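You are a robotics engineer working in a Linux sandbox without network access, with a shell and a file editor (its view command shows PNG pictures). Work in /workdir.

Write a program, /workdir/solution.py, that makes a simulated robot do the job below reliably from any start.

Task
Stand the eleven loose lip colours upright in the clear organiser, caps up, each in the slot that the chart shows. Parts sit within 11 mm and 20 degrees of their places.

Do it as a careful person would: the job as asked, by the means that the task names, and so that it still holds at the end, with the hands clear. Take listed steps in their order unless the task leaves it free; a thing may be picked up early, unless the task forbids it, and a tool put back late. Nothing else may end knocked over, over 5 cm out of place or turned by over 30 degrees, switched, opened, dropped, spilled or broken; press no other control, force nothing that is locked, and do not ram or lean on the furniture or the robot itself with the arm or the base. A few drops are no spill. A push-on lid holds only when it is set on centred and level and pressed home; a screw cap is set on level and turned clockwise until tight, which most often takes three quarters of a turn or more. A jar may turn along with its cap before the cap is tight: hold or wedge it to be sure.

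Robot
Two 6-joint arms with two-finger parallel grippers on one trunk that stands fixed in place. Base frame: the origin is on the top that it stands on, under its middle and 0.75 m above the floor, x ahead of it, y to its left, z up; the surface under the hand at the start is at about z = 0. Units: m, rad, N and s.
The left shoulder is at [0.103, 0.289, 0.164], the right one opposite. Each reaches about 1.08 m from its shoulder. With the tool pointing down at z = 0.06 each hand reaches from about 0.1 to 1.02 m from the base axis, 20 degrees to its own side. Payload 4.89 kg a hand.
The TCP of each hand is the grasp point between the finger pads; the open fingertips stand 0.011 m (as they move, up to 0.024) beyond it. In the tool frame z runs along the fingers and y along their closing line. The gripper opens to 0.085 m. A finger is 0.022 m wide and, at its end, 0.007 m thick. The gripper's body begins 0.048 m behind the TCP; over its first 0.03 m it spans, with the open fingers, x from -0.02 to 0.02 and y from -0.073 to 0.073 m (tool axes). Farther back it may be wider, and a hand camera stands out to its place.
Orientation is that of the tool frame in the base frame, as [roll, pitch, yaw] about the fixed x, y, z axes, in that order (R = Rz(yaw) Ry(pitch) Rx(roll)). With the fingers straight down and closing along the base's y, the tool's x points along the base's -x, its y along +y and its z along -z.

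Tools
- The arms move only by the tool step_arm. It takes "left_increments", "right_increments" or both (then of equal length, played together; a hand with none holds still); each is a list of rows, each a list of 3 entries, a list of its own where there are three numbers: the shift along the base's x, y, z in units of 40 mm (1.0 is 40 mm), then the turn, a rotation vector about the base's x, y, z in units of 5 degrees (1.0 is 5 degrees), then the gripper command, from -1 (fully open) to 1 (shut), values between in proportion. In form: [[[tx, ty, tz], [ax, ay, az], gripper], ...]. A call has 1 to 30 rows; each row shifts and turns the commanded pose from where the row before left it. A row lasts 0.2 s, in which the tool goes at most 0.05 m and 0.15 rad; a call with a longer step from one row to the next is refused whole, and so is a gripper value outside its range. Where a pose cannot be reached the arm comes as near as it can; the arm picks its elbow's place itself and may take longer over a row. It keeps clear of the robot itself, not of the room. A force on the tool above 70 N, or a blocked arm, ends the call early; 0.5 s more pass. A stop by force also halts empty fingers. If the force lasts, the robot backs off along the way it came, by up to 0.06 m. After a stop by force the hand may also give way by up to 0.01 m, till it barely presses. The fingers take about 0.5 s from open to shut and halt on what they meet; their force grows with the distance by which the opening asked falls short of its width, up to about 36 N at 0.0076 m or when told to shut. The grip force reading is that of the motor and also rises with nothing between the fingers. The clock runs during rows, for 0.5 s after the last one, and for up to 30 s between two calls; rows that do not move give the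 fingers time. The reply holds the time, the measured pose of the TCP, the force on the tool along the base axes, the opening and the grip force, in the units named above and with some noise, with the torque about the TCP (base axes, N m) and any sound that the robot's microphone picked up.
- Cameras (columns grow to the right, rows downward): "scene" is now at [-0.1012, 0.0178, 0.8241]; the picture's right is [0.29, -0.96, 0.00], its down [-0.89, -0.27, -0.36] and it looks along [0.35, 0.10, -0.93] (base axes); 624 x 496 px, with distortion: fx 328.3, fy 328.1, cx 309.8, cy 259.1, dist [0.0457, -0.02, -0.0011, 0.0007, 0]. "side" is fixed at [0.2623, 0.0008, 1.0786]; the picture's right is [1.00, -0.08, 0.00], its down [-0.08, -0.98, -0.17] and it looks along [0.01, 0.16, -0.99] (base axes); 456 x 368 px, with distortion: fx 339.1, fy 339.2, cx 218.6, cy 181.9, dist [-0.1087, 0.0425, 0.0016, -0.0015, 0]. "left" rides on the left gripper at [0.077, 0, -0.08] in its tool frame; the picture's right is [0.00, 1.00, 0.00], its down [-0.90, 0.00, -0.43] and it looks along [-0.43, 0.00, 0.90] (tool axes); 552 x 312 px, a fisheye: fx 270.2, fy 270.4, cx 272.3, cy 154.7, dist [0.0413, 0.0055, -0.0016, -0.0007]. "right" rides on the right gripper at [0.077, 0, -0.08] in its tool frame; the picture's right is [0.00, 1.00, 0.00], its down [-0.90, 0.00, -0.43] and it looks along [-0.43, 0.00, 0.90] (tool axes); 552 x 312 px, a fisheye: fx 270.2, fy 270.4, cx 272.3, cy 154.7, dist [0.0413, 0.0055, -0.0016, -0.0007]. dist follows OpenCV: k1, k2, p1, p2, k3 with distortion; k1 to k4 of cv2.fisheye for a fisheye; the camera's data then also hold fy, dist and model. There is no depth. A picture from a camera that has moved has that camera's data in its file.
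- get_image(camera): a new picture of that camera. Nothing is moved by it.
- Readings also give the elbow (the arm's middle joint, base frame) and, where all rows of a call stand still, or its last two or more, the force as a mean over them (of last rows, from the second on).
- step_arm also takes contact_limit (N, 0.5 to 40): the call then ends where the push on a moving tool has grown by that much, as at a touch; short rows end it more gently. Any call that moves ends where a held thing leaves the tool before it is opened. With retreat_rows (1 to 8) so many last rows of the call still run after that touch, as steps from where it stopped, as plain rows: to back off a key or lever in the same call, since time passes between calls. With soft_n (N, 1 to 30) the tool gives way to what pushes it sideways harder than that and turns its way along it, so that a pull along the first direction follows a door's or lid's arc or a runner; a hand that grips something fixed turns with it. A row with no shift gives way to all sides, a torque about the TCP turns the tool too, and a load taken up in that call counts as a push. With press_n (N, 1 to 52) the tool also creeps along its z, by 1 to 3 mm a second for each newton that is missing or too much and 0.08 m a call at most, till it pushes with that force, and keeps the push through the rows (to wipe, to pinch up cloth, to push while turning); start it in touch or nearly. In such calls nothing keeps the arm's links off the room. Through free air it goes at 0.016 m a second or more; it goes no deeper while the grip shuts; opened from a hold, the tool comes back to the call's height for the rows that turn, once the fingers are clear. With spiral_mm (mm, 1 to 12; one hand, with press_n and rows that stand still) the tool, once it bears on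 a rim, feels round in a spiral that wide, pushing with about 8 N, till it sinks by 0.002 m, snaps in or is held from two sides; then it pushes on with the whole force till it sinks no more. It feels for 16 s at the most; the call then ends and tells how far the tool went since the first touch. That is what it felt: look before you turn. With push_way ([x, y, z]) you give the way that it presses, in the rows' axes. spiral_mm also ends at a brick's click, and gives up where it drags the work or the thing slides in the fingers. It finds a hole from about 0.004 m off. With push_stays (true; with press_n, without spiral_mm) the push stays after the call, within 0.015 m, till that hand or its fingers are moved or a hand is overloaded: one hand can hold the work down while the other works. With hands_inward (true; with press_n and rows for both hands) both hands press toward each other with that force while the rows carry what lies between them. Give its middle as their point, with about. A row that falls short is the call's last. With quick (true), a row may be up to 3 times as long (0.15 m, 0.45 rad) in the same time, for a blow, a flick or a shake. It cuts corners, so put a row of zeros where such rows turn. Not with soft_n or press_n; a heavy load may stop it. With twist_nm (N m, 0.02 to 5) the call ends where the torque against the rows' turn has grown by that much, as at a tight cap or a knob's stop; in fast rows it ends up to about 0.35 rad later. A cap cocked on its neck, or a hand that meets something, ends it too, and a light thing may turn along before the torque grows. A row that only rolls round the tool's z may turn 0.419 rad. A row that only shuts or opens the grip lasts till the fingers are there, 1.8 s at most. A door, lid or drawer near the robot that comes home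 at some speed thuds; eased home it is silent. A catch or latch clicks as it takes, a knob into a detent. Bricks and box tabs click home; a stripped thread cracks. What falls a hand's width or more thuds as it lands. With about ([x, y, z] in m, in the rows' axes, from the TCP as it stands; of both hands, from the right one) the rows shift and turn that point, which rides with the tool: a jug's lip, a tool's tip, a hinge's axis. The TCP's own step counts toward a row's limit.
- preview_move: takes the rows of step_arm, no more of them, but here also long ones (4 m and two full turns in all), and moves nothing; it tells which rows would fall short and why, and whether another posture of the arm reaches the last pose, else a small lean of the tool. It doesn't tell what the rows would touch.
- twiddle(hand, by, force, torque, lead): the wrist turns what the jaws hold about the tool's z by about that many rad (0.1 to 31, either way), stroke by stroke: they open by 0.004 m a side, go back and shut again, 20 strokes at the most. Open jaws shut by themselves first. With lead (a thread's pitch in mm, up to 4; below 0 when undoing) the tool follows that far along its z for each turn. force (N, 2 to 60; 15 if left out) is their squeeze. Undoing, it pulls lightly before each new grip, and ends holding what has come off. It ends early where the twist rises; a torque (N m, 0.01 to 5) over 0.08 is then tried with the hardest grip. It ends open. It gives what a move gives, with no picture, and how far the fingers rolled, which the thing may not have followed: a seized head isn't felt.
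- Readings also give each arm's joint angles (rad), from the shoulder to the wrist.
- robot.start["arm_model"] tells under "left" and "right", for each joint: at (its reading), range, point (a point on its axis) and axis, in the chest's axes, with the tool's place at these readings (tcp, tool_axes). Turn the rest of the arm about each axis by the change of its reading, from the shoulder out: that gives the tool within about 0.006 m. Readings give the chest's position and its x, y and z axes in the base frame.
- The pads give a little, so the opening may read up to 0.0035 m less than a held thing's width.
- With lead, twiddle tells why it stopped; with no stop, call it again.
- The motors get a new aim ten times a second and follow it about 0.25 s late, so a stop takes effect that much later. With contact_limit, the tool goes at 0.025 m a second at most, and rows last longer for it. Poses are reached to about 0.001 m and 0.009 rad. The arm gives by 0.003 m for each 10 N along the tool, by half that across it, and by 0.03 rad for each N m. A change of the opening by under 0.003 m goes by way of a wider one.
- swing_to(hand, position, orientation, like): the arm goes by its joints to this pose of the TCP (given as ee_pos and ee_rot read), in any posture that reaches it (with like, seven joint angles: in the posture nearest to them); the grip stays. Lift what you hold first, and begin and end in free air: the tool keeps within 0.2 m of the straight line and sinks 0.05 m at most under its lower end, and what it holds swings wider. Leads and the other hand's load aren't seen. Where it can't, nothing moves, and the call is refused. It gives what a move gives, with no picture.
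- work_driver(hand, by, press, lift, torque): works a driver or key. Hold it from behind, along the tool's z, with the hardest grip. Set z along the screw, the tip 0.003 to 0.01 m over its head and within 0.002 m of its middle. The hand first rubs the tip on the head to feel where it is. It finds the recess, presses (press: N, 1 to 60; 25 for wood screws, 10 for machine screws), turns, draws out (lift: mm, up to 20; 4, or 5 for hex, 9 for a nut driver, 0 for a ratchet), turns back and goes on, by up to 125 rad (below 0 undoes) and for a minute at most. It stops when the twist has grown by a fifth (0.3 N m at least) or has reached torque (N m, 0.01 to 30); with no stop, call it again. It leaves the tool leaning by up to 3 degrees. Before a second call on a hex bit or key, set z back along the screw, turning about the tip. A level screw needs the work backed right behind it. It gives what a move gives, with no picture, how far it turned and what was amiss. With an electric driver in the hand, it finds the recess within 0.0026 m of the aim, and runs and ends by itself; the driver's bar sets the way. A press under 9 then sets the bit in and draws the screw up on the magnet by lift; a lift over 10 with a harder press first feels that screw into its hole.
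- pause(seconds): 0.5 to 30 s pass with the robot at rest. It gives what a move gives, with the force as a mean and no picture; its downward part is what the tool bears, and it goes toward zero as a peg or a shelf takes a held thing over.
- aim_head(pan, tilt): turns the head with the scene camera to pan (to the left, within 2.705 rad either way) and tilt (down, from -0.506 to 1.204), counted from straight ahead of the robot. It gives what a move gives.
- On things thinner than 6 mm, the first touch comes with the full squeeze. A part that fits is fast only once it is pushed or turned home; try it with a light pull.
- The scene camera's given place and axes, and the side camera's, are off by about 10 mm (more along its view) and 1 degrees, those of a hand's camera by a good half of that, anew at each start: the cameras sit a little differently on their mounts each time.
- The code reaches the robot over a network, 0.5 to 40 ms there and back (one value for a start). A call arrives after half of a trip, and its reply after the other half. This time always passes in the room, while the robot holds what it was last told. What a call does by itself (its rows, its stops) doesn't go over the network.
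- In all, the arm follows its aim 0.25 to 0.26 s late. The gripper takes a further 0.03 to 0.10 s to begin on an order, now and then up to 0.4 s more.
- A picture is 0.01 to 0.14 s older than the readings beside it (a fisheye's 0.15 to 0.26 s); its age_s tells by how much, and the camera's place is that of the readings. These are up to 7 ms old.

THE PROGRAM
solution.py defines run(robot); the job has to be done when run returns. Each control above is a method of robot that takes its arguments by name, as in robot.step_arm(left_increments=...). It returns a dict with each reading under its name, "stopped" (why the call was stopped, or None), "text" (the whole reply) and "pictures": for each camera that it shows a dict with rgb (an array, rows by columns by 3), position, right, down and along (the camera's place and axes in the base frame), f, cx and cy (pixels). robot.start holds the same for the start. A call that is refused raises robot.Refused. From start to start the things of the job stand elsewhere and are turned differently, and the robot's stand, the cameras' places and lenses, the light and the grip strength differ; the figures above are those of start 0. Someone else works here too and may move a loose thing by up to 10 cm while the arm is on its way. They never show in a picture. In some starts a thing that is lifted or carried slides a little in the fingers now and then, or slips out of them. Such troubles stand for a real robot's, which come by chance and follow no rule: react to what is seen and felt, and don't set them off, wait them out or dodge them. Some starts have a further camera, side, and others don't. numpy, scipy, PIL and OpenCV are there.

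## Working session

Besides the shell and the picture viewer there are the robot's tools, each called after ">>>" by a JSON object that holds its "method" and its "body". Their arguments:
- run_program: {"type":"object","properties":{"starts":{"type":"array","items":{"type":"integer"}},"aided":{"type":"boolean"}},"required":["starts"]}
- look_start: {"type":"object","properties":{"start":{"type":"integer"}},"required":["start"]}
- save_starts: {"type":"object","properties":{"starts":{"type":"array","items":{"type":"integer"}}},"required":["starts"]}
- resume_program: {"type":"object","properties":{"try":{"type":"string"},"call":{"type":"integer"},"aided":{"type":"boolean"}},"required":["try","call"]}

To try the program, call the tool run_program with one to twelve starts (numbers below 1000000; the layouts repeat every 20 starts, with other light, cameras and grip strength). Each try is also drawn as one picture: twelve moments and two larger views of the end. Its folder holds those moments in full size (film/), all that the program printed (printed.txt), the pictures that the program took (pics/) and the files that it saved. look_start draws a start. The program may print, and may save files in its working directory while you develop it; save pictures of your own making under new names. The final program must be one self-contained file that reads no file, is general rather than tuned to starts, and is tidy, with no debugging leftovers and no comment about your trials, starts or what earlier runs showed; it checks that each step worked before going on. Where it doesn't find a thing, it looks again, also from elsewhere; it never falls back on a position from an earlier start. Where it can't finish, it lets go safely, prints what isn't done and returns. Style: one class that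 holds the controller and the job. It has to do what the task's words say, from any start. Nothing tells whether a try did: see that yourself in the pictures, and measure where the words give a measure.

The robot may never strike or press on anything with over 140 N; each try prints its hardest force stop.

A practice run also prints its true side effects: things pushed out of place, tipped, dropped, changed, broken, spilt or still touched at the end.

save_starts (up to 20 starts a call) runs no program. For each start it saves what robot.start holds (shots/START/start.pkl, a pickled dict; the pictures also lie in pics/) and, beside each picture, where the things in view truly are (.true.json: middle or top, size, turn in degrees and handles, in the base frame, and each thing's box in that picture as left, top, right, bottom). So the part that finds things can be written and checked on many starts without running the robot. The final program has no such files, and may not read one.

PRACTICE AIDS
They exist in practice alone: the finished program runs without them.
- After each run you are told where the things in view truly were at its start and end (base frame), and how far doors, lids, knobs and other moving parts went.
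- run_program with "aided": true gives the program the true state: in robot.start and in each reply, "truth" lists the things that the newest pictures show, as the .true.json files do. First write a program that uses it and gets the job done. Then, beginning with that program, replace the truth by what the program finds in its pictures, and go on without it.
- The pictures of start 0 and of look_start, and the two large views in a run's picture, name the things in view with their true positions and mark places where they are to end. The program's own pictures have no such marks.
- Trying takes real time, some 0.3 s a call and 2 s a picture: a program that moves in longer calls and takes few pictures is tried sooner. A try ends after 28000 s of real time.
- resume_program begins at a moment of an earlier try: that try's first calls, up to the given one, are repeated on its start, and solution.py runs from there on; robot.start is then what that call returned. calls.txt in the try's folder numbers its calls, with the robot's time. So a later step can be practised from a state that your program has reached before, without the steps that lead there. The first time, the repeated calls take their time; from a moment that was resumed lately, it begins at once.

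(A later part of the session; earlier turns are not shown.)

```bash
cd /workdir && sed -n 1,445p dev/main.py
```

```text
"""Stand the eleven loose lip colours in the clear organiser, caps up, as the chart shows.

The right arm is parked and the left one does the work, guided by its hand camera. A lying
tube is first laid on a free part of the desk, then taken by its cap with the hand at 45 degrees,
so that a quarter turn of the hand stands it up. Every move is checked beforehand against a model
of the hand and of the things seen, and every step is checked afterwards.

A pose is [x, y, z, yaw, tilt]: the TCP in metres, then degrees. At tilt 0 the fingers point down;
a positive tilt swings them toward the yaw direction, with the camera underneath.
A tone is (brightness, red, blue), as logarithms relative to the bare desk.
"""
from copy import copy
from functools import lru_cache
from itertools import islice, product
from types import SimpleNamespace

import cv2
import numpy as np
from scipy.ndimage import map_coordinates, maximum_filter
from scipy.optimize import least_squares, linear_sum_assignment
from scipy.spatial import cKDTree
from scipy.spatial.distance import cdist
from scipy.spatial.transform import Rotation

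# Diameter, length and height of the seam under the cap, then the coloured bands from the foot up:
# from, to, width (all in mm) and tone.
TUBES = {
    "red and white lipstick": (20, 73, 28, [(0, 28, 20, -.35, .53, -.04), (28, 73, 20, .08, .01, 0)]),
    "black lipstick": (19, 69, 26, [(0, 69, 19, -1.4, 0, .02)]),
    "yellow gloss": (22, 83, 49, [(6, 48, 15.5, -.06, .13, -.28), (48, 78, 15.5, -.03, .12, -.27)]),
    "pale pink gloss": (18, 80, 50, [(3.5, 48.5, 14, 0, .1, .01), (48.5, 73.5, 12, -.05, .08, .03)]),
    "lilac gloss": (18, 95, 63.5, [(1.5, 18.5, 15, -.3, .085, .04), (18.5, 96.5, 17.5, -.35, .075, .18)]),
    "grey gloss": (17, 97, 34, [(11, 25.5, 6, -.52, .26, -.04), (25.5, 33, 16.5, -.52, .52, -.08),
                                (33, 96.5, 17, -.18, .02, .04)]),
    "rose gloss": (13, 95, 61.5, [(1, 39, 13, -.5, .53, -.01), (39, 62, 13, -.29, .26, 0),
                                  (62, 96, 13, -.11, .12, -.04)]),
    "mauve gloss": (15, 100, 64, [(7.5, 64, 11.5, -.18, .19, .055), (64, 101, 15, .04, .03, -.05)]),
    "coral gloss": (14, 97, 59.5, [(7, 59, 11.5, -.3, .38, -.045), (59, 97, 14, -.15, .07, -.09)]),
    "nude gloss": (13, 118, 75.5, [(0, 75.5, 13, -.13, .21, -.075), (75.5, 118, 13, -.14, .2, -.09)]),
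    "cherry gloss": (15, 100, 64, [(7.5, 64, 11.5, -.37, .41, .005), (64, 101, 15, .02, .03, -.05)]),
}

# The organiser: four rows of six slots under a rim that rises toward the back.
PITCH = np.array([.02588, .02616])
FRONT_RIM, RIM_RISE = .0177, .461
SLOT_WIDTH, SLOT_FLOORS = .024, (.003, .008)
BACK_ROW_TOPS = {2: .119, 3: .149}

# The chart: its lean, the width of a cell, the spans of the front and the second row up its face,
# and the tones of each drawing in two stretches above the foot of its cell.
CHART_LEAN, CHART_CELL = 71, .0517
CHART_ROWS = ((.09, .205), (.221, .339))
CHART_HEIGHTS = np.r_[np.linspace(.016, .028, 5), np.linspace(.038, .047, 5)]
DRAWINGS = {
    "red and white lipstick": (-.15, .5, -.06, .15, .08, -.02),
    "black lipstick": (-1.16, .05, 0, -1.17, .05, 0),
    "yellow gloss": (-.27, .26, -.8, -.2, .23, -.75),
    "pale pink gloss": (.08, .22, .07, .05, .22, .07),
    "lilac gloss": (-.08, .1, .14, -.1, .1, .19),
    "grey gloss": (-.4, .48, -.06, -.02, .15, .06),
    "rose gloss": (-.4, .6, 0, -.24, .35, .01),
    "mauve gloss": (-.3, .41, .13, -.3, .4, .13),
    "coral gloss": (-.39, .72, -.09, -.38, .71, -.09),
    "nude gloss": (.03, .24, -.06, .03, .24, -.06),
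    "cherry gloss": (-.66, .95, .09, -.67, .96, .09),
}

# The hand, in the tool frame.
FULL_OPENING = .085
PAD_HALF, PAD_TIP = .011, .0243
PAD_CORNER = np.array([-PAD_HALF, 0, PAD_TIP])
CAMERA = np.array([.077, 0, -.08])
SIGHT = np.array([-.32, 0, .947])
FINGER_BOXES = np.array([[(-.011, 0, -.014), (.011, .0072, PAD_TIP)], [(-.0075, 0, -.014), (.0075, .0135, .0185)],
                         [(-.014, -.002, -.034), (.014, .034, -.013)]])
BODY_BOXES = np.array([[(-.02, -.073, -.085), (.02, .073, -.034)], [(-.056, -.04, -.14), (.065, .04, -.068)],
                       [(.06, -.018, -.1), (.096, .018, -.062)], [(-.045, -.045, -.3), (.045, .045, -.14)]])
WRIST_BACK, WRIST_LINK, WRIST_SIDE, WRIST_RADIUS = .242, .1, .134, .058
# The arm's root, with the margin that it keeps round itself: aside from its axis, height and radius.
SHOULDER_BALLS = np.array([(0, .05, .1), (0, .12, .085), (.04, .163, .085), (.1, .163, .085), (.158, .163, .085),
                           (.138, .23, .075), (.138, .3, .075)])
POST = np.array([-.08, 0])

# Free play of the open fingers round a tube, and the lengths of rows for free, close and feeling moves.
GRIP_PLAY, RELEASE_PLAY = .012, .004
BRISK, CAREFUL, FEELING = .035, .01, .0015
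TOUCH_FORCE = 3
# Places where a tube may be laid for the grip on its cap (ahead and left of the organiser) and the ways
# that it may point there, and places on which the search for a missing tube looks.
STAGES = list(product((.05, .07, .025, -.02), (.19, .24, .15, .29)))
STAGE_TURNS = (75, 90, 55, 165, -15)
SEARCH_SPOTS = [(-.09, .28), (-.09, .06), (-.09, -.16), (.03, .22), (-.22, .14), (-.22, -.1), (.03, -.2), (-.02, 0)]
# How high the hand keeps over the desk while a tube may stand unseen on it, and otherwise.
HIGH_HEADROOM, LOW_HEADROOM = .085, .02
SEAT_YAWS = np.arange(-80, 81, 5.)
# The yaws, tilts and distances from which the organiser is looked over, and how much more than on the
# open desk tones may stray there.
REVIEW_ANGLES = [(0, -5, .26), (-50, 28, .21), (-25, 15, .21), (0, 42, .21), (25, 15, .21), (50, 28, .21)]
CLUTTER_SLACK = 1.6
UPRIGHT = np.cos(np.radians(17))
MOST_FAILURES = 5

UP, LEVEL = np.array([0, 0, 1.]), np.eye(3)[:2]
TONES = np.array([[1 / 3, 1 / 3, 1 / 3], [1, -1, 0], [0, -1, 1]], np.float32)


def heading(degrees):
    angle = np.radians(degrees)
    return np.stack([np.cos(angle), np.sin(angle), 0 * angle], -1)


def bearing(vector):
    return np.degrees(np.arctan2(vector[..., 1], vector[..., 0]))


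def unit(vector):
    return vector / (np.linalg.norm(vector, axis=-1, keepdims=True) + 1e-12)


def tool_axes(yaw, tilt):
    turn = Rotation.from_euler("ZY", np.stack([yaw, np.negative(tilt)], -1), degrees=True)
    return turn.as_matrix() * [-1, 1, -1]


def shifted(pose, shift):
    return np.r_[pose[:3] + shift, pose[3:]]


def sample(image, pixels):
    return cv2.remap(image, pixels.astype(np.float32), None, cv2.INTER_LINEAR)


def likeness(tone, wanted, slack):
    """How well a tone agrees with the wanted one, from 0 to 1."""
    colour = np.abs(wanted[1:])
    spread = np.r_[.25 + .15 * abs(wanted[0]), .025 + .16 * colour + .04 * colour.max() - .02 * wanted[0]]
    return np.exp(-.5 * (((tone - wanted) / (slack * spread)) ** 2).sum(-1))


def contrast(difference):
    """How distinct a difference of tones is, from 0 to 1."""
    size = np.linalg.norm(difference / [.2, .06, .06], axis=-1)
    return size / (size + .7)


class LipColourJob:
    """The controller and the job. A step that fails raises RuntimeError, and the job takes it up anew."""

    def __init__(self, robot):
        self.robot = robot
        self.readings = dict(robot.start)
        self.base = np.array(robot.start["arm_model"]["left"]["point"][0]) * [1, 1, 0]
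        self.opening = {"left": FULL_OPENING, "right": FULL_OPENING}
        self.mount = np.zeros(6)
        self.desk_tint = None
        self.organiser = None
        self.chart = None
        self.headroom = HIGH_HEADROOM
        self.held = None
        self.tubes = []
        for name, (diameter, length, seam, bands) in TUBES.items():
            bands = np.array(bands) / [1e3, 1e3, 1e3, 1, 1, 1]
            self.tubes.append(SimpleNamespace(
                name=name, radius=diameter / 2e3, length=length / 1e3, seam=seam / 1e3,
                bands=bands, key_band=np.hypot(bands[:, 4], bands[:, 5]).argmax(),
                foot=None, axis=None, last_seen=None, ruled_out=[],
                slot=None, seat_rooms=None, placed=False, failures=0))

    # ------------------------------------------------------------------ moving

    def tool(self, hand="left"):
        """The measured place and axes of the tool."""
        axes = Rotation.from_euler("xyz", self.readings[hand + "_ee_rot"]).as_matrix()
        return np.array(self.readings[hand + "_ee_pos"]), axes

    def pose(self, hand="left"):
        """The measured pose, with the yaw wound up as far as the wrist is."""
        place, axes = self.tool(hand)
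        yaw, pitch, _ = Rotation.from_matrix(axes * [-1, 1, -1]).as_euler("ZYX", degrees=True)
        joints = np.degrees(self.readings[hand + "_joint angles"])
        wound = (joints[-1] - joints[0]) * (1 if hand == "left" else -1)
        return np.r_[place, yaw + 360 * round((wound - yaw) / 360), -pitch]

    @staticmethod
    def subdivide(path, step, turn):
        """Poses in small steps along a path, with a rest at each corner."""
        poses = []
        for a, b in zip(path, path[1:]):
            count = np.ceil(max(np.linalg.norm(b[:3] - a[:3]) / step, np.linalg.norm(b[3:] - a[3:]) / turn))
            poses += list(np.linspace(a, b, int(count) + 1)) if count else []
        return np.array(poses or path[:1])

    def grip_command(self, hand):
        return float(np.clip(1 - 2 * self.opening[hand] / FULL_OPENING, -1, 1))

    def rows(self, path, step, turn, hand="left"):
        poses = self.subdivide([self.pose(hand)] + list(path), step, turn)
        axes = tool_axes(poses[:, 3], poses[:, 4])
        axes[0] = self.tool(hand)[1]
        return [[((b[:3] - a[:3]) / .04).tolist(),
                 (Rotation.from_matrix(new @ old.T).as_rotvec(degrees=True) / 5).tolist(), self.grip_command(hand)]
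                for a, b, old, new in zip(poses, poses[1:], axes, axes[1:])]

    def play(self, rows, hand="left", **options):
        """Play rows; tell whether they were stopped, and notice a tube that has gone."""
        stopped = None
        for first in range(0, len(rows), 30):
            reply = self.robot.step_arm(**{hand + "_increments": rows[first:first + 30]}, **options)
            self.readings.update(reply)
            stopped = reply["stopped"] or "short by" in reply["text"]
            if stopped:
                break
        if self.held and not self.has(self.held.tube):
            tube = self.held.tube
            tube.last_seen = self.held_place()[0] + tube.length / 2 * self.held_place()[1]
            tube.foot = self.held = None
            self.set_opening(2 * tube.radius)
            raise RuntimeError(f"the {tube.name} left the fingers")
        return bool(stopped)

    def move(self, path, step=BRISK, hand="left"):
        self.play(self.rows(path, step, 7, hand), hand)
        error = self.pose(hand) - path[-1]
        if np.linalg.norm(error[:3]) > .008 or np.abs(error[3:]).max() > 3:
            raise RuntimeError(f"the {hand} arm did not get where it was sent")

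    def slide(self, *legs, **options):
        """Shift the tool without turning it; each leg is a shift and the length of its rows."""
        rows = []
        for shift, step in legs:
            count = max(int(np.ceil(np.linalg.norm(shift) / step)), 1)
            rows += [[(shift / count / .04).tolist(), [0, 0, 0], self.grip_command("left")]] * count
        return self.play(rows, **options)

    def feel(self, point, step):
        """Bring the TCP gently to a point; tells whether it met something. A true touch comes again at once."""
        touch = None
        for _ in range(5):
            if not self.slide((point - self.tool()[0], step), contact_limit=TOUCH_FORCE):
                return False
            if touch is not None and np.linalg.norm(self.tool()[0] - touch) < .0012:
                break
            touch, step = self.tool()[0], min(step, FEELING)
        return True

    def set_opening(self, width):
        if width != self.opening["left"]:
            self.opening["left"] = width
            self.play([[[0, 0, 0], [0, 0, 0], self.grip_command("left")]])

    def has(self, tube):
        return abs(self.readings["left_grip_width"] - 2 * tube.radius) < .0035

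    def objection(self, path):
        """Why the arm could not follow a path; empty where it can."""
        rows = next((rows for rows in (self.rows(path, step, 300 * step) for step in (.03, .05, .08, .15, .3))
                     if len(rows) <= 30), None)
        try:
            text = self.robot.preview_move(left_increments=rows)["text"] if rows else ""
        except self.robot.Refused:
            return "refused"
        return text if "short" in text else ""

    # ------------------------------------------------------------------ keeping clear

    @staticmethod
    def hand_boxes(opening):
        finger = FINGER_BOXES + [0, opening / 2, 0]
        return np.concatenate([finger, np.sort(finger * [1, -1, 1], axis=1), BODY_BOXES])

    @staticmethod
    def tube_balls(foot, axis, radius, length, margin=0):
        """A tube as balls (x, y, z, radius): a string along its axis and a ring at either end."""
        string = foot + np.linspace(radius, length - radius, int(length / .005))[:, None] * axis
        across = unit(np.cross(axis, [.6, .5, .62]))
        ring = heading(np.arange(0, 360, 36)) @ [across, np.cross(axis, across), axis] * (radius - .002)
        rings = np.vstack([foot + .002 * axis + ring, foot + (length - .002) * axis + ring])
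        return np.vstack([np.insert(string, 3, radius + margin, 1), np.insert(rings, 3, .002 + margin, 1)])

    def on_rim(self, row, column, organiser=None):
        """Points of the rim's plane, counted in slots from the front and from the left."""
        x, y, yaw, rise = self.organiser if organiser is None else organiser
        back, left = np.asarray(row)[..., None] * PITCH[0], (3 - np.asarray(column)[..., None]) * PITCH[1]
        return [x, y, FRONT_RIM + rise] + back * (heading(yaw) + RIM_RISE * UP) + left * heading(yaw + 90)

    def slot_floor(self, slot):
        return np.r_[self.on_rim(slot[0] + .5, slot[1] + .5)[:2], SLOT_FLOORS[slot[0]]]

    def rim_grid(self, points):
        """The row and the column over which points lie."""
        across = heading(self.organiser[2] + np.array([0, -90])).T / PITCH
        return np.moveaxis((points - self.on_rim(0, 0)) @ across, -1, 0)

    def is_behind_walls(self, points):
        row, column = self.rim_grid(points)
        low = points[..., 2] < FRONT_RIM + RIM_RISE * PITCH[0] * (row - .3)
        return low & (abs(row - 2) < 2) & (abs(column - 3) < 3)

    def is_near_organiser(self, points, margin):
        row, column = self.rim_grid(np.array(points))
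        return (np.maximum((abs(row - 2) - 2) * PITCH[0], (abs(column - 3) - 3) * PITCH[1]) < margin).any()

    def balls_of(self, tube, margin=0):
        return self.tube_balls(tube.foot, tube.axis, tube.radius, tube.length, margin)

    def organiser_balls(self):
        """The organiser and the tubes in its back rows."""
        grid = np.array([(i, j) for i in range(13) for j in range(19) if i % 3 == 0 or j % 3 == 0]) / 3
        rim = self.on_rim(*grid.T)
        wall = rim[(grid[:, 0] == 0) | (grid[:, 1] % 6 == 0)] * [1, 1, .5]
        balls = [np.insert(np.vstack([rim, wall]), 3, .002, 1)]
        for (row, top), column in product(BACK_ROW_TOPS.items(), range(6)):
            foot = self.on_rim(row + .5, column + .5)
            balls.append(self.tube_balls(foot, UP, .009, top - foot[2], .002))
        return np.vstack(balls)

    def fixed_balls(self):
        """The organiser and the clutter at both ends of the desk."""
        x, y = self.organiser[:2]
        books = [(x + ahead, y + left, 0, .03) for ahead, left in product(np.arange(-.12, .16, .025), (.44, .48, .52))]
        toys = [(x + ahead, y - .43, .06, .07) for ahead in np.arange(-.04, .2, .04)]
        return np.vstack([self.organiser_balls(), books, toys])

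    def obstacles(self, but=None):
        held = self.held and self.held.tube
        balls = [self.fixed_balls()] + [
            self.balls_of(tube, 0 if not self.is_on_desk(tube) else .004 if tube.axis[2] > .5 else .001)
            for tube in self.tubes if tube.foot is not None and tube is not but and tube is not held]
        if self.headroom == HIGH_HEADROOM and any(tube.last_seen is not None for tube in self.missing()):
            balls.append([(*self.on_rim(row, column)[:2], .1, .03) for row, column in product((0, 1.5), range(7))])
        return np.vstack(balls)

    def wrist(self, poses):
        """Centres of balls that cover the wrist's links, and the direction that the arm points in."""
        along = tool_axes(poses[:, 3], poses[:, 4])[:, :, 2]
        centre = poses[:, :3] - WRIST_BACK * along
        span = np.linalg.norm((centre - self.base)[:, :2], axis=1)
        pointing = bearing(centre - self.base) + np.degrees(np.arcsin(np.minimum(WRIST_SIDE / span, 1)))
        side = heading(pointing + 90)
        link = WRIST_LINK * unit(np.cross(side, along))
        return np.stack([centre + k * link + j * WRIST_SIDE * side
                         for k, j in ((0, 0), (.5, 0), (1.2, 0), (1, .5), (1, 1))], 1), pointing

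    def hand_gaps(self, poses, opening, centres, radii, most):
        """For each pose, how far the hand stays from some balls, up to a distance that is plenty."""
        gaps = np.full(len(poses), most)
        local = (centres - poses[:, None, :3]) @ tool_axes(poses[:, 3], poses[:, 4])
        for low, high in self.hand_boxes(opening):
            pose, ball = np.nonzero(np.maximum(low[2] - local[..., 2], local[..., 2] - high[2]) < radii + most)
            outside = np.maximum(low - local[pose, ball], local[pose, ball] - high)
            distance = np.linalg.norm(np.maximum(outside, 0), axis=1) + np.minimum(outside.max(1), 0)
            np.minimum.at(gaps, pose, distance - radii[ball])
        return gaps

    def reach(self, poses):
        """Roughly how far each pose is inside the arm's reach: off its shoulder, both bases and the post
        between them, and short of full stretch and of the wrist's end stop."""
        centres, pointing = self.wrist(poses)
        own, other, post = [np.linalg.norm(centres[..., :2] - axis, axis=2)
                            for axis in (self.base[:2], self.base[:2] * [1, -1], POST)]
        shoulder = self.base + heading(pointing - 90)[:, None] * SHOULDER_BALLS[:, :1] + SHOULDER_BALLS[:, 1:2] * UP
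        return np.min([self.hand_gaps(poses, .035, shoulder, SHOULDER_BALLS[:, 2], .15),
                       own[:, 0] - .22 - .5 * np.maximum(.33 - centres[:, 0, 2], 0), other.min(1) - .11,
                       post.min(1) - .1, .81 - own[:, -1], (170 - np.abs(poses[:, 3] - pointing)) / 500], 0)

    def clearance(self, poses, opening, balls, held=None):
        """For each pose, how far the hand, the wrist and a held tube stay from the balls and the chart,
        and how high they stay over the desk."""
        places, axes = poses[:, :3], tool_axes(poses[:, 3], poses[:, 4])
        gaps = self.hand_gaps(poses, opening, balls[:, :3], balls[:, 3], .03)
        centres = self.wrist(poses)[0]
        radii = np.full(centres.shape[1], WRIST_RADIUS)
        if held:
            own = self.tube_balls(held.foot, held.axis, held.tube.radius, held.tube.length)
            centres = np.hstack([centres, places[:, None] + own[:, :3] @ axes.transpose(0, 2, 1)])
            radii = np.r_[radii, own[:, 3]]
        apart = np.array([(cdist(group, balls[:, :3]) - balls[:, 3]).min(1) for group in centres])
        gaps = np.minimum(gaps, (apart - radii).min(1))
        corners = np.array([corner for box in self.hand_boxes(opening) for corner in product(*box.T)])
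        points = np.hstack([centres, places[:, None] + corners @ axes.transpose(0, 2, 1)])
        radii = np.r_[radii, np.zeros(len(corners))]
        x, y, yaw = self.chart[:3] if self.chart is not None else self.organiser[:3] + [.125, 0, 0]
        facing = np.cos(np.radians(CHART_LEAN)) * UP - np.sin(np.radians(CHART_LEAN)) * heading(yaw)
        gaps = np.minimum(gaps, ((points - [x, y, 0]) @ facing - radii).min(1) - .008)
        return gaps, (points[..., 2] - radii).min(1)

    def room(self, poses, opening, balls, held=None, floor=-.002):
        """The clearance of poses; -1 for those that are too low or out of reach."""
        poses = np.array(poses)
        gaps, heights = self.clearance(poses, opening, balls, held)
        return np.where((self.reach(poses) > 0) & (heights > floor), gaps, -1)

    def finger_gap(self):
        return 2 * self.held.tube.radius if self.held else self.opening["left"]

    def is_clear(self, path, balls, margin):
        """A path has to keep a margin from everything and its headroom over the desk, though above its ends
        it may be as close and as low as they are."""
        poses = self.subdivide(path, .008, 4)
        reach = self.reach(poses)
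        if reach.min() < min(reach[0], reach[-1], 0) - .002:
            return False
        gaps, heights = self.clearance(poses, self.finger_gap(), balls, self.held)
        travel = np.r_[0, np.cumsum(np.linalg.norm(np.diff(poses, axis=0) * [1, 1, 0, .002, .002], axis=1))]

        def kept(values, plenty, slope):
            needed = np.minimum(values[0] + slope * travel, values[-1] + slope * (travel[-1] - travel))
            return (values >= np.minimum(needed - .0015, plenty - .001)).all()

        return kept(gaps, margin, .15) and kept(heights, self.headroom, .3)

    def route(self, goal, then=()):
        """The lowest clear way to a pose, from which the arm can go on through the poses given; or None."""
        here, balls, lane = self.pose(), self.obstacles(), self.organiser[0] - .06
        climbs = (.03, .06, 1) if abs(goal[2] - here[2]) > .06 else (1,)
        direct = []
        for lift, climb, detour in product((0, .02, .045, .08, .13, .2), climbs, range(4)):
            height = max(here[2], goal[2]) + lift
            first, last = [shifted(end, min(height - end[2], lift + climb) * UP) for end in (here, goal)]
            middle = (first + last) / 2
            between = ([], [np.r_[first[:3], middle[3], last[4]]], [np.r_[lane, middle[1:]]],
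                       [np.r_[lane, first[1:]], np.r_[lane, last[1:]]])[detour]
            direct.append([first] + between + [last, goal])
        roundabout = [[shifted(here, lift * UP), np.r_[.32, y, .24, here[3], 0], np.r_[.32, y, .24, goal[3], 0],
                       shifted(goal, lift * UP), goal] for lift, y in product((.06, .12), (0, .12))]
        for margin, paths in product((.008, .002), (direct, roundabout)):
            for path in islice((path for path in paths if self.is_clear([here] + path, balls, margin)), 2):
                objection = self.objection(path + list(then))
                if not objection:
                    return path
                if "no clear posture" in objection:
                    return None
        return None

    def travel(self, goal, then=()):
        path = self.route(goal, then)
        if path:
            self.move(path)
        return bool(path)

    # ------------------------------------------------------------------ seeing

    def look(self, slack=1):
        """Let the arm settle and take a picture with the left hand's camera."""
        self.readings.update(self.robot.pause(seconds=.5))
```

```bash
cd /workdir && sed -n 975,1513p dev/main.py
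```

```text
        scores = self.rate(views, tube, floors, 0 * floors + UP, .0025)[0]
        rough += [(foot, UP) for foot in [self.slot_floor(tube.slot), *floors[np.argsort(-scores)[:2]]]]
        found = [self.refine_freely(views, tube, *place) for place in rough]
        return sorted((seen for seen in found if self.can_rest(tube, seen.foot[None], seen.axis[None], .004)[0]),
                      key=lambda seen: -seen.score)

    def refine_upright(self, views, tube):
        return self.refine(views, tube, self.slot_floor(tube.slot), UP, LEVEL, steps=(.002, .001))

    def check_standing(self, views, tube):
        """A tube no longer counts as placed where the pictures plainly show it leaning, or its slot empty."""
        floor = self.slot_floor(tube.slot)
        views = self.unhidden(views, tube, floor)
        upright = self.refine_upright(views, tube)
        axes = np.vstack([unit(UP + slope * heading(np.arange(0, 360, 20))) for slope in (.25, .4, .58)])
        feet = floor + .012 * (UP - axes)
        best = self.rate(views, tube, feet, axes, .002)[0].argmax()
        leaning = self.refine(views, tube, feet[best], axes[best], LEVEL, LEVEL, steps=(.002, .001))
        if leaning.score > max(.36, 1.3 * upright.score) and leaning.shown > .7 and leaning.axis[2] < UPRIGHT:
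            tube.foot, tube.axis, tube.placed, tube.last_seen = leaning.foot, leaning.axis, False, floor
        elif upright.score < .15 and upright.shown > 1.5:
            tube.foot, tube.placed, tube.last_seen = None, False, floor

    def settle(self, views, tube, seen):
        """Take a sighting as a tube's place, resting on the desk or a slot's floor if it is close to that.
        Its upper end is taken for the cap."""
        cap_up = seen.axis[2] > 0
        foot, axis = (seen.foot, seen.axis) if cap_up else (seen.foot + tube.length * seen.axis, -seen.axis)
        row, column = np.floor(self.rim_grid(foot + .012 * axis)).astype(int)
        inside = 0 <= row < 2 and 0 <= column < 6
        over_floor = self.lowest_point(tube, foot, axis) - (SLOT_FLOORS[row] if inside else 0)
        if over_floor < .005:
            foot = foot - over_floor * UP
            if not inside and not .1 < axis[2] < .98:
                place = (foot, axis) if axis[2] > .5 else (seen.foot, unit(seen.axis * [1, 1, 0]))
                seen = self.refine_on_desk(self.unhidden(views, tube, seen.middle), tube, *place)
                foot, axis = seen.foot, seen.axis
        tube.placed = bool(cap_up and (row, column) == tube.slot and over_floor < .008 and axis[2] > UPRIGHT)
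        tube.foot, tube.axis = (self.slot_floor(tube.slot), UP) if tube.placed else (foot, axis)
        tube.last_seen = None if tube.placed else seen.middle

    def review(self, doubted=None, least=.36):
        """Look the organiser over from all sides: whether it has shifted, whether its tubes still stand, and
        where in it or round it the missing ones, the stranded ones and one in doubt are."""
        views = [self.look_at(self.on_rim(1.2, 3), *angle, CLUTTER_SLACK) for angle in REVIEW_ANGLES]
        views = [view for view in views if view]
        if len(views) < 3:
            raise RuntimeError("the organiser cannot be looked over")
        self.follow_organiser(views)
        for tube in self.tubes:
            if tube.placed:
                self.check_standing(views, tube)
        for tube in self.tubes:
            if tube.foot is None or tube is doubted or not (tube.placed or self.is_on_desk(tube)):
                needed = least if tube.foot is None else min(.22 + .05 * tube.failures, least)
                found = [seen for seen in self.sightings_round_organiser(views, tube) if seen.score > needed]
                if found:
                    self.settle(views, tube, max(found, key=lambda seen: seen.score * (1 + .15 * seen.axis[2])))
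                else:
                    tube.foot = None

    def close_views(self, tube):
        """One picture from above for a lying tube; two from different sides for a standing one."""
        middle, views, sides = tube.foot + tube.axis * tube.length / 2, [], []
        if tube.axis[2] > .5:
            angles = [(yaw, tilt) for tilt in (45, 15) for yaw in (-40, 40, 0, 80, -80, 115, -125)]
        else:
            angles = [tuple(grip.pose[3:]) for grip in self.cap_grips(tube)[:1] + self.body_grips(tube)[:6]]
            angles += [(0, -20), (-60, -40), (0, -45), (-120, 0)]
        for yaw, tilt in dict.fromkeys(angles):
            view = self.look_at(middle, yaw, tilt, .19) if all(abs(yaw - side) > 35 for side in sides) else None
            if view:
                views, sides = views + [view], sides + [yaw]
                if len(views) > (tube.axis[2] > .5):
                    break
        return views

    def inspect(self, tube):
        """Measure a tube from close by, following it if it has moved. Tells whether it is sure which end is
        the cap, as it is not for one that has fallen in or by the organiser."""
        beside = self.is_near_organiser(self.balls_of(tube)[:, :3], .08 if tube.axis[2] > .5 else .02)
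        if beside and tube.last_seen is not None:
            self.review(tube)
            if tube.foot is None:
                raise RuntimeError(f"the {tube.name} is not where it was")
            return False
        for _ in range(3):
            middle, standing = tube.foot + tube.axis * tube.length / 2, tube.axis[2] > .5
            views = self.close_views(tube)
            if not views:
                raise RuntimeError(f"the {tube.name} cannot be seen from close by")
            self.identify(views, .3, doubted=tube)
            if tube.foot is None:
                tube.ruled_out.append(middle)
                tube.last_seen = middle
                raise RuntimeError(f"the {tube.name} is not where it was")
            seen = self.refine_on_desk(views, tube, tube.foot, tube.axis)
            if seen.axis[2] < .5:
                turned = self.refine_on_desk(views, tube, seen.foot + tube.length * seen.axis, -seen.axis)
                if turned.score > .7 * seen.score:
                    seen = max(seen, turned, key=lambda place: self.seam_strength(views[0], tube, place))
            tube.foot, tube.axis = seen.foot, seen.axis
            if np.linalg.norm(seen.middle - middle) < .025 and (seen.axis[2] > .5) == standing:
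                return True
        raise RuntimeError(f"the {tube.name} does not keep still")

    # ------------------------------------------------------------------ gripping

    @staticmethod
    def cap_hold(tube):
        """A tube in the tool frame, at 45 degrees, with the pads' corners just below its top and past its axis."""
        axis, forward = unit(np.array([-1., 0, -1])), unit(np.array([-1., 0, 1]))
        foot = PAD_CORNER - min(.007, tube.radius - .001) * forward - (tube.length - .008) * axis
        return SimpleNamespace(tube=tube, foot=foot, axis=axis)

    def body_hold(self, tube, share, tilt, way):
        """A lying tube in the tool frame, held at a share of its length with the fingertips just off the desk,
        or just past its axis where it lies on something else."""
        ahead, _, up = tool_axes(0, tilt)
        depth = tube.radius - .0014 if self.is_on_desk(tube) else .0045
        foot = [PAD_HALF * np.sign(tilt), 0, PAD_TIP] + depth * up - share * tube.length * way * ahead
        return SimpleNamespace(tube=tube, foot=foot, axis=way * ahead)

    @staticmethod
    def pose_for(hold, foot, axis, yaw):
        """The pose at this yaw in which a held tube lies along the axis given."""
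        tilt = np.degrees(np.arctan2(-hold.axis[0], -hold.axis[2]) - np.arctan2(axis @ heading(yaw), axis[2]))
        tilt, length = (tilt + 180) % 360 - 180, hold.tube.length
        return np.r_[foot + length * axis - tool_axes(yaw, tilt) @ (hold.foot + length * hold.axis), yaw, tilt]

    def lying_pose(self, hold, foot, axis):
        yaw = bearing(-np.sign(hold.axis[0]) * axis)
        return max((self.pose_for(hold, foot, axis, yaw + turn) for turn in (0, -360)),
                   key=lambda pose: self.reach(pose[None])[0])

    def best_grips(self, tube, poses, costs):
        """The grips for which the hand has room, the roomiest and cheapest first. The fingers open so far
        that they halve the gap to the next thing."""
        balls = self.obstacles(but=tube)
        retreats = -.035 * tool_axes(poses[:, 3], poses[:, 4])[:, :, 2]
        if abs(tube.axis[2]) < .5:
            retreats[:] = .026 * UP
        room = np.min([self.room(poses + share * np.pad(retreats, ((0, 0), (0, 2))), 2 * tube.radius, balls)
                       for share in (0, .5, 1)], 0)
        order = np.argsort(costs + 3 * np.exp((.005 - room.clip(0)) / .0025))
        return [SimpleNamespace(pose=poses[k], retreat=retreats[k],
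                                opening=2 * tube.radius + np.clip(room[k], GRIP_PLAY / 2, GRIP_PLAY))
                for k in order if room[k] > (.0035 if self.is_on_desk(tube) else .0015)]

    @staticmethod
    def points_left(axis):
        """Whether a lying tube points so that the arm can stand it up by its cap."""
        return 30 < bearing(axis) < 125

    def cap_grips(self, tube):
        hold = self.cap_hold(tube)
        if tube.axis[2] > .5:
            yaws = np.arange(-195, 120, 15) + bearing(tube.axis) % 15
            yaws = yaws[np.abs(heading(yaws + 90) @ tube.axis) < .08]
            poses = np.array([self.pose_for(hold, tube.foot, tube.axis, yaw) for yaw in yaws])
            return self.best_grips(tube, poses, np.abs(yaws + 20) / 100 + np.exp(-self.reach(poses).clip(0) / .02))
        if not self.points_left(tube.axis):
            return []
        return self.best_grips(tube, self.lying_pose(hold, tube.foot, tube.axis)[None], 0)

    def body_grips(self, tube):
        styles = list(product((.5, .35, .65, .2, .8, .08, .92, -.02, 1.02), (0, -20, 20, -40, 40, -54), (-1, 1)))
        poses = np.array([self.lying_pose(self.body_hold(tube, *style), tube.foot, tube.axis) for style in styles])
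        costs = [3 * abs(share - .5) + (tilt / 45) ** 2 for share, tilt, _ in styles]
        return self.best_grips(tube, poses,
                               costs + np.abs(poses[:, 3] + 40) / 200 + np.exp(-self.reach(poses).clip(0) / .01))

    def any_grips(self, tube):
        """The grips that will do to take a tube from where it is and lay it down."""
        caps = self.cap_grips(tube)[:4] if tube.axis[2] > .5 else []
        return caps if tube.placed else caps + self.body_grips(tube)

    def take(self, tube, grips):
        """Take a tube with the first of these grips that the arm can get to; tells whether there was one."""
        for grip in grips[:8]:
            if self.travel(shifted(grip.pose, grip.retreat), then=[grip.pose]):
                break
        else:
            return False
        self.set_opening(grip.opening)
        target = grip.pose[:3]
        if not self.feel(target + .25 * grip.retreat, .005):
            self.feel(target, .003)
        if np.linalg.norm(target - self.tool()[0]) < .003:
            self.set_opening(0)
            if self.has(tube):
                place, axes = self.tool()
                self.held = SimpleNamespace(tube=tube, foot=(tube.foot - place) @ axes * [1, 0, 1],
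                                            axis=unit(tube.axis @ axes * [1, 0, 1]))
                tube.placed, tube.last_seen = False, None
                if not self.is_on_desk(tube):
                    self.slide((.04 * UP, .004))
                return True
            self.set_opening(grip.opening)
        self.slide((grip.retreat, CAREFUL))
        raise RuntimeError(f"the fingers did not get hold of the {tube.name}")

    def held_place(self):
        """The foot and the axis of the held tube in the base frame."""
        place, axes = self.tool()
        return place + axes @ self.held.foot, axes @ self.held.axis

    def let_go(self, play, retreat):
        tube, self.held = self.held.tube, None
        self.set_opening(2 * tube.radius + play)
        self.slide((.5 * retreat, .005), (.5 * retreat, CAREFUL))

    def lay_down(self):
        """Lay the held tube on a free part of the desk other than where it lay; if possible so that its cap
        can be taken, even if it comes to rest a little askew."""
        tube, balls = self.held.tube, self.obstacles()
        middles, turns = zip(*[(np.r_[self.organiser[:2] + spot, tube.radius], turn)
                               for spot, turn in product(STAGES, STAGE_TURNS)])
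        axes, opening = heading(turns), 2 * tube.radius + GRIP_PLAY

        def poses(hold, askew=0):
            return [self.lying_pose(hold, middle - tube.length / 2 * axis, axis)
                    for middle, axis in zip(middles, heading(np.add(turns, askew)))]

        lying = poses(self.held)
        here = self.room(lying, opening, balls, self.held)
        then = np.min([self.room(poses(self.cap_hold(tube), askew), opening, balls) for askew in (-7, 0, 7)], 0)
        then = np.where([self.points_left(axis) for axis in axes], then, -2)
        again = np.linalg.norm(middles - tube.foot - tube.length / 2 * tube.axis, axis=1) < .012
        order = np.argsort(.02 * again - np.minimum(here, .02) - np.minimum(then, .01), kind="stable")
        for k in [k for k in order if here[k] > .004][:8]:
            if self.travel(shifted(lying[k], .03 * UP), then=[lying[k]]):
                break
        else:
            raise RuntimeError(f"there is no place to lay the {tube.name} down")
        if not self.feel(lying[k][:3] + .004 * UP, .004):
            self.slide((-.007 * UP, FEELING), contact_limit=TOUCH_FORCE)
        tube.foot, tube.axis = middles[k] - tube.length / 2 * axes[k], axes[k]
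        self.let_go(GRIP_PLAY, .03 * UP)

    def gap(self, tube, balls, shift=0):
        """How far a tube, shifted, is from the nearest of some balls."""
        own = self.balls_of(tube)
        return (cdist(own[:, :3] + shift, balls[:, :3]) - own[:, 3:] - balls[:, 3]).min()

    def roll_clear(self, tube):
        """Roll a lying tube by its body under the shut fingertips, away from what is next to it."""
        balls, side = self.obstacles(but=tube), np.cross(UP, tube.axis)
        way = max((side, -side), key=lambda way: self.gap(tube, balls, .016 * way))
        self.set_opening(0)
        for stroke, tilt, share in product((.016, .011, .007, .004), (0, 12, 22), (.55, .75, .35, .15)):
            for yaw, lean in ((bearing(-way), tilt), (bearing(way), -tilt)):
                yaw = (yaw + 220) % 360 - 220
                down = tool_axes(yaw, lean)[:, 2]
                along = unit(way - down * (way @ down))
                touch = tube.foot + share * (tube.seam - .007) * tube.axis - tube.radius * down
                start = np.r_[touch + (PAD_HALF - .002 - stroke) * along - PAD_TIP * down, yaw, lean]
                path = [shifted(start, shift) for shift in (-.02 * down, 0, stroke * (way + along))]
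                if self.room(path, 0, balls).min() > .0015 and self.travel(path[0], then=path[1:]):
                    if self.feel(start[:3] + .006 * down, FEELING):
                        self.slide((stroke * (way + along), .002), press_n=TOUCH_FORCE + 1)
                        tube.foot = tube.foot + stroke * way
                    self.slide((-.025 * down, .005))
                    return
        raise RuntimeError(f"the fingers have no room at the {tube.name}")

    def grips_without(self, tube, others):
        """How many grips a tube would have with some others out of the way."""
        tubes, self.tubes = self.tubes, [kept for kept in self.tubes if not any(kept is other for other in others)]
        grips, self.tubes = self.any_grips(tube), tubes
        return len(grips)

    def make_room(self, tube):
        """Lay aside the neighbour that is most in the way, or else roll the tube away from its neighbours.
        Neighbours are taken out of their slots only where that frees a stranded tube."""
        stranded = not self.is_on_desk(tube)
        near = [other for other in self.tubes if other is not tube and other.foot is not None
                and self.gap(tube, self.balls_of(other)) < (.02 if stranded else .012) and self.any_grips(other)]
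        if not (stranded and tube.failures < 3 and self.grips_without(tube, near)):
            near = [other for other in near if not other.placed]
        if near:
            other = max(near, key=lambda other: (min(self.grips_without(tube, [other]), 4), not other.placed,
                                                 -self.gap(tube, self.balls_of(other))))
            if not other.placed:
                self.inspect(other)
            if self.take(other, self.any_grips(other)):
                return self.lay_down()
        if abs(tube.axis[2]) > 1e-6:
            raise RuntimeError(f"the fingers have no room at the {tube.name}")
        self.roll_clear(tube)

    # ------------------------------------------------------------------ filling the slots

    def seats(self, hold):
        return np.array([self.pose_for(hold, self.slot_floor(hold.tube.slot), UP, yaw) for yaw in SEAT_YAWS])

    def seat_room(self, seats, tube, balls):
        """The room that the hand has at each seat, on its way down to it and as it lets go and backs off."""
        back = -tool_axes(seats[:, 3], seats[:, 4])[:, :, 2]
        shifts = [0 * back] + [way * length for way in (back, 0 * back + UP) for length in (.012, .03)]
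        poses = np.vstack([seats + np.pad(shift, ((0, 0), (0, 2))) for shift in shifts])
        return self.room(poses, 2 * tube.radius + RELEASE_PLAY, balls).reshape(len(shifts), -1).min(0)

    def measure_seats(self):
        """For each tube and each yaw of the hand: the room at its seat beside each other tube, and with none."""
        filled = [self.tube_balls(self.slot_floor(tube.slot), UP, tube.radius, tube.length) for tube in self.tubes]
        for tube in self.tubes:
            seats = self.seats(self.cap_hold(tube))
            tube.seat_rooms = np.array([self.seat_room(seats, tube, balls) for balls in filled + [self.fixed_balls()]])
            tube.seat_rooms[-1, self.reach(seats) < .025] = -.01

    @staticmethod
    def room_among(tube, others):
        """The most room that the hand can have at a tube's seat while the tubes with these numbers are placed."""
        return tube.seat_rooms[[*others, -1]].min(0).max()

    def open_seat(self, tube):
        """Where its neighbours leave the hand no room at a tube's seat, lay one aside; tells whether it did."""
        placed = {k for k, other in enumerate(self.tubes) if other.placed}
        if self.room_among(tube, placed) > -.001:
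            return False
        for k in sorted(placed, key=lambda k: -self.room_among(tube, placed - {k}))[:3]:
            other = self.tubes[k]
            if other.failures < 3 and self.take(other, self.any_grips(other)):
                other.failures += 1
                self.lay_down()
                return True
        raise RuntimeError(f"the slot of the {tube.name} is closed in")

    def next_tube(self):
        """The first in the order that leaves the fingers most room between the slots, and in which few tubes
        have to be carried past or over others. One that has given trouble waits, unless its slot would get
        closed in."""
        placed = frozenset(k for k, tube in enumerate(self.tubes) if tube.placed)
        waiting = {k for k, tube in enumerate(self.tubes) if not tube.placed and tube.failures < MOST_FAILURES}
        in_the_way = np.zeros((len(self.tubes),) * 2)
        for (k, tube), (i, other) in product(enumerate(self.tubes), repeat=2):
            if tube.foot is not None and other.foot is not None and i != k:
                standing = other.axis[2] > .5
                in_the_way[k, i] = (.1 + .2 * standing) * (other.foot[1] > tube.foot[1] - .15 * standing)

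        def cost(k, done):
            room = self.room_among(self.tubes[k], done)
            row, column = self.tubes[k].slot
            behind = any(self.tubes[i].slot == (row - 1, column) for i in done)
            return np.exp(-room / .002) + .3 * behind + in_the_way[k, list(waiting - done)].sum() + least(done | {k})

        @lru_cache(maxsize=None)
        def least(done):
            return min((cost(k, done) for k in waiting - done), default=0)

        def rank(k):
            tube = self.tubes[k]
            urgent = tube.foot is None or not self.is_on_desk(tube)
            return cost(k, placed) + max(tube.failures - 1, 0) - urgent * (tube.failures < 3) * 9

        first = min(waiting, key=rank, default=None)
        return None if first is None else self.tubes[first]

    def entries(self):
        """Ways into the held tube's slot, best first: a pose in the open, one over the slot, and the seat."""
        tube, balls = self.held.tube, self.obstacles()
        seats = self.seats(self.held)
        room = self.seat_room(seats, tube, balls)
        rise = self.on_rim(tube.slot[0] + 1, 0)[2] + .005 - SLOT_FLOORS[tube.slot[0]]
        cost = np.exp(-room.clip(-.01) / .003) + .3 * np.exp(-self.reach(seats).clip(0) / .02)
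        shifts = np.vstack([.04 * heading([180, 135, -135, 90, -90]), np.arange(1, 8)[:, None] * .015 * UP])
        for k in [k for k in np.argsort(cost + np.abs(SEAT_YAWS + 20) / 2000) if room[k] > -.001][:8]:
            over = shifted(seats[k], rise * UP)
            for shift in shifts:
                way = self.subdivide([shifted(over, shift), over], .004, 4)
                gaps = self.room(way, 2 * tube.radius, balls, self.held)
                if gaps[0] > .008 and gaps.min() > min(gaps[-1], .004) - .001:
                    yield way[0], over, seats[k], room[k]
                    break

    def tcp_for(self, foot):
        """Where the TCP has to go for the held tube's foot to be at a point."""
        return self.tool()[0] + foot - self.held_place()[0]

    def lower_into_slot(self):
        """Feel the held tube down to its slot's floor; where it meets a wall, try a little to the side."""
        slot = self.held.tube.slot
        floor, front, back = self.slot_floor(slot), self.on_rim(slot[0], 0)[2], self.on_rim(slot[0] + 1, 0)[2]
        aim, sideways = floor * [1, 1, 0], iter((1, -2, 3, -4, 2, 0, 0))
        allowed = max(.0004, (SLOT_WIDTH / 2 - self.held.tube.radius) / 5)
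        for _ in range(7):
            for _ in range(4):
                if np.linalg.norm((self.held_place()[0] - aim)[:2]) < allowed:
                    break
                self.slide((aim + (back + .004) * UP - self.held_place()[0], CAREFUL))
            for height, step in ((back - .003, .002), (front - .003, .002), (floor[2] + .003, .003), (-.006, FEELING)):
                if self.feel(self.tcp_for(aim + height * UP), step):
                    break
            height = self.held_place()[0][2]
            if height < front - .006:
                return
            self.slide(((back + .004 - height) * UP, .005))
            if front + .002 < height < back - .002:
                aim = aim + .0012 * next(sideways) * heading(self.organiser[2] + 90)
            else:
                aim = aim + .0012 * np.sign(front + back - 2 * height) * heading(self.organiser[2])
        raise RuntimeError(f"the {self.held.tube.name} does not go into its slot")

    def go_to_slot(self):
        """Bring the held tube to its slot and look at both; gives the pose over the slot and the room there."""
        for _ in range(3):
            for gate, over, seat, room in self.entries():
                if self.travel(gate, then=[over, seat]):
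                    break
            else:
                break
            view = self.look(slack=CLUTTER_SLACK)
            self.check_hold(view)
            if not self.follow_organiser([view]):
                return over, room
        raise RuntimeError(f"there is no way to the slot of the {self.held.tube.name}")

    def insert(self):
        tube = self.held.tube
        over, room = self.go_to_slot()
        self.move([over], CAREFUL)
        self.lower_into_slot()
        tube.foot, tube.axis, tube.placed = self.slot_floor(tube.slot), UP, True
        self.let_go(RELEASE_PLAY + 2 * np.clip(room - .002, 0, .004), -.05 * self.tool()[1][:, 2])
        self.check_slot(self.look(slack=CLUTTER_SLACK), tube)

    def check_hold(self, view):
        """A tube that has slid in the fingers has to be taken anew, unless it has given trouble before."""
        tube, (foot, axis) = self.held.tube, self.held_place()
        slides = np.arange(-14, 15)[:, None] * .001
        scores = self.rate([view], tube, foot - slides * axis, 0 * slides + axis)[0]
        if scores.max() > 1.12 * scores[np.abs(slides[:, 0]) < .0035].max():
            self.held.foot = self.held.foot - slides[scores.argmax()] * self.held.axis
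            if tube.failures < 2:
                raise RuntimeError(f"the {tube.name} has slid in the fingers")

    def check_slot(self, view, tube):
        """Look more closely at a tube that is not seen standing where it was let go."""
        seen = self.refine_upright(self.unhidden([view], tube, tube.foot), tube)
        if seen.shown > .25 and seen.score < .15:
            self.review()

    # ------------------------------------------------------------------ the job

    def clear_the_view(self):
        """Draw both hands back from the desk and swing the right arm round behind the robot."""
        for hand in ("right", "left"):
            path = [np.array([.36, self.pose(hand)[1], .4, 0, 0])]
            if hand == "right":
                path += list(np.array([[.36, -.42, .36, 0, 0], [.27, -.68, .33, -30, 0], [.06, -.75, .3, -60, 0],
                                       [-.15, -.71, .3, -90, 0], [-.38, -.7, .3, -90, 0]]))
            self.move(path, hand=hand)

    def take_stock(self, back):
        """Find the organiser, read the chart and find the loose tubes, from nearer or farther back."""
        views, self.organiser, self.headroom = [], None, HIGH_HEADROOM
        for y in (.17, -.03, -.23):
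            self.move([np.array([.28 + back, y, .23 + 2 * back, 0, -12])])
            views.append(self.look())
        views.append(self.locate_organiser(views))
        self.read_chart()
        views += filter(None, [self.look_at(np.r_[self.organiser[:2] + SEARCH_SPOTS[3], 0], 0, -5, .3)])
        self.identify(views, .25)
        self.measure_seats()
        self.search(views)

    def is_slot_blocked(self, tube):
        shaft = self.tube_balls(self.slot_floor(tube.slot), UP, tube.radius - .001, .15)
        return any(self.gap(other, shaft) < 0 for other in self.tubes
                   if other is not tube and other.foot is not None and not other.placed)

    def put_away(self, tube):
        """Take a tube by its cap and stand it in its slot, after whatever it needs to lie ready for that.
        It goes no further where a tube has been taken out of the organiser, as that changes the order."""
        if tube.foot is None:
            self.search()
        for _ in range(8):
            if tube.foot is None:
                raise RuntimeError(f"the {tube.name} was not found")
            self.opening["left"] = 2 * tube.radius + GRIP_PLAY
            ready = not tube.placed and self.inspect(tube)
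            if tube.placed or ready and self.open_seat(tube):
                return
            if ready and self.is_slot_blocked(tube):
                raise RuntimeError(f"the slot of the {tube.name} is blocked")
            if ready and self.take(tube, self.cap_grips(tube)):
                return self.insert()
            if not self.take(tube, self.body_grips(tube) if ready else self.any_grips(tube)):
                self.make_room(tube)
                continue
            self.lay_down()
            if not ready:
                return
        raise RuntimeError(f"the {tube.name} cannot be got ready")

    def attempt(self, step, *arguments):
        """Try a step, and tell whether it worked."""
        try:
            step(*arguments)
        except (RuntimeError, ValueError, self.robot.Refused) as trouble:
            print("Trouble:", trouble)
            return False
        return True

    def set_down_anywhere(self):
        """Lower the held tube until it meets the desk left of the organiser, and let go."""
        self.slide((max(.2 - self.tool()[0][2], 0) * UP, CAREFUL))
        self.slide((np.r_[self.organiser[:2] + STAGES[-1], self.tool()[0][2]] - self.tool()[0], BRISK))
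        self.feel(self.tool()[0] * [1, 1, 0], .005)
        tube = self.held.tube
        tube.foot, tube.last_seen = None, self.held_place()[0]
        self.let_go(GRIP_PLAY, .04 * UP)

    def free_the_hand(self):
        for step in (self.lay_down, self.lay_down, self.set_down_anywhere):
            if self.held:
                self.attempt(step)

    def withdraw(self):
        if self.organiser is None or not self.travel(np.r_[self.organiser[:2] + [-.05, .1], .3, 0, 0]):
            self.slide((max(.25 - self.tool()[0][2], 0) * UP, CAREFUL))

    def run(self):
        self.attempt(self.clear_the_view)
        if any(self.attempt(self.take_stock, back) for back in (0, .03, .06)):
            for _ in range(3):
                while tube := self.next_tube():
                    tube.failures += not self.attempt(self.put_away, tube)
                    self.free_the_hand()
                if self.attempt(self.review) and not self.next_tube():
                    break
        self.attempt(self.withdraw)
        left_over = ", ".join(tube.name for tube in self.tubes if not tube.placed)
        print(f"Not standing in their slots: {left_over}." if left_over else "All eleven stand in their slots.")


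def run(robot):
    LipColourJob(robot).run()
```

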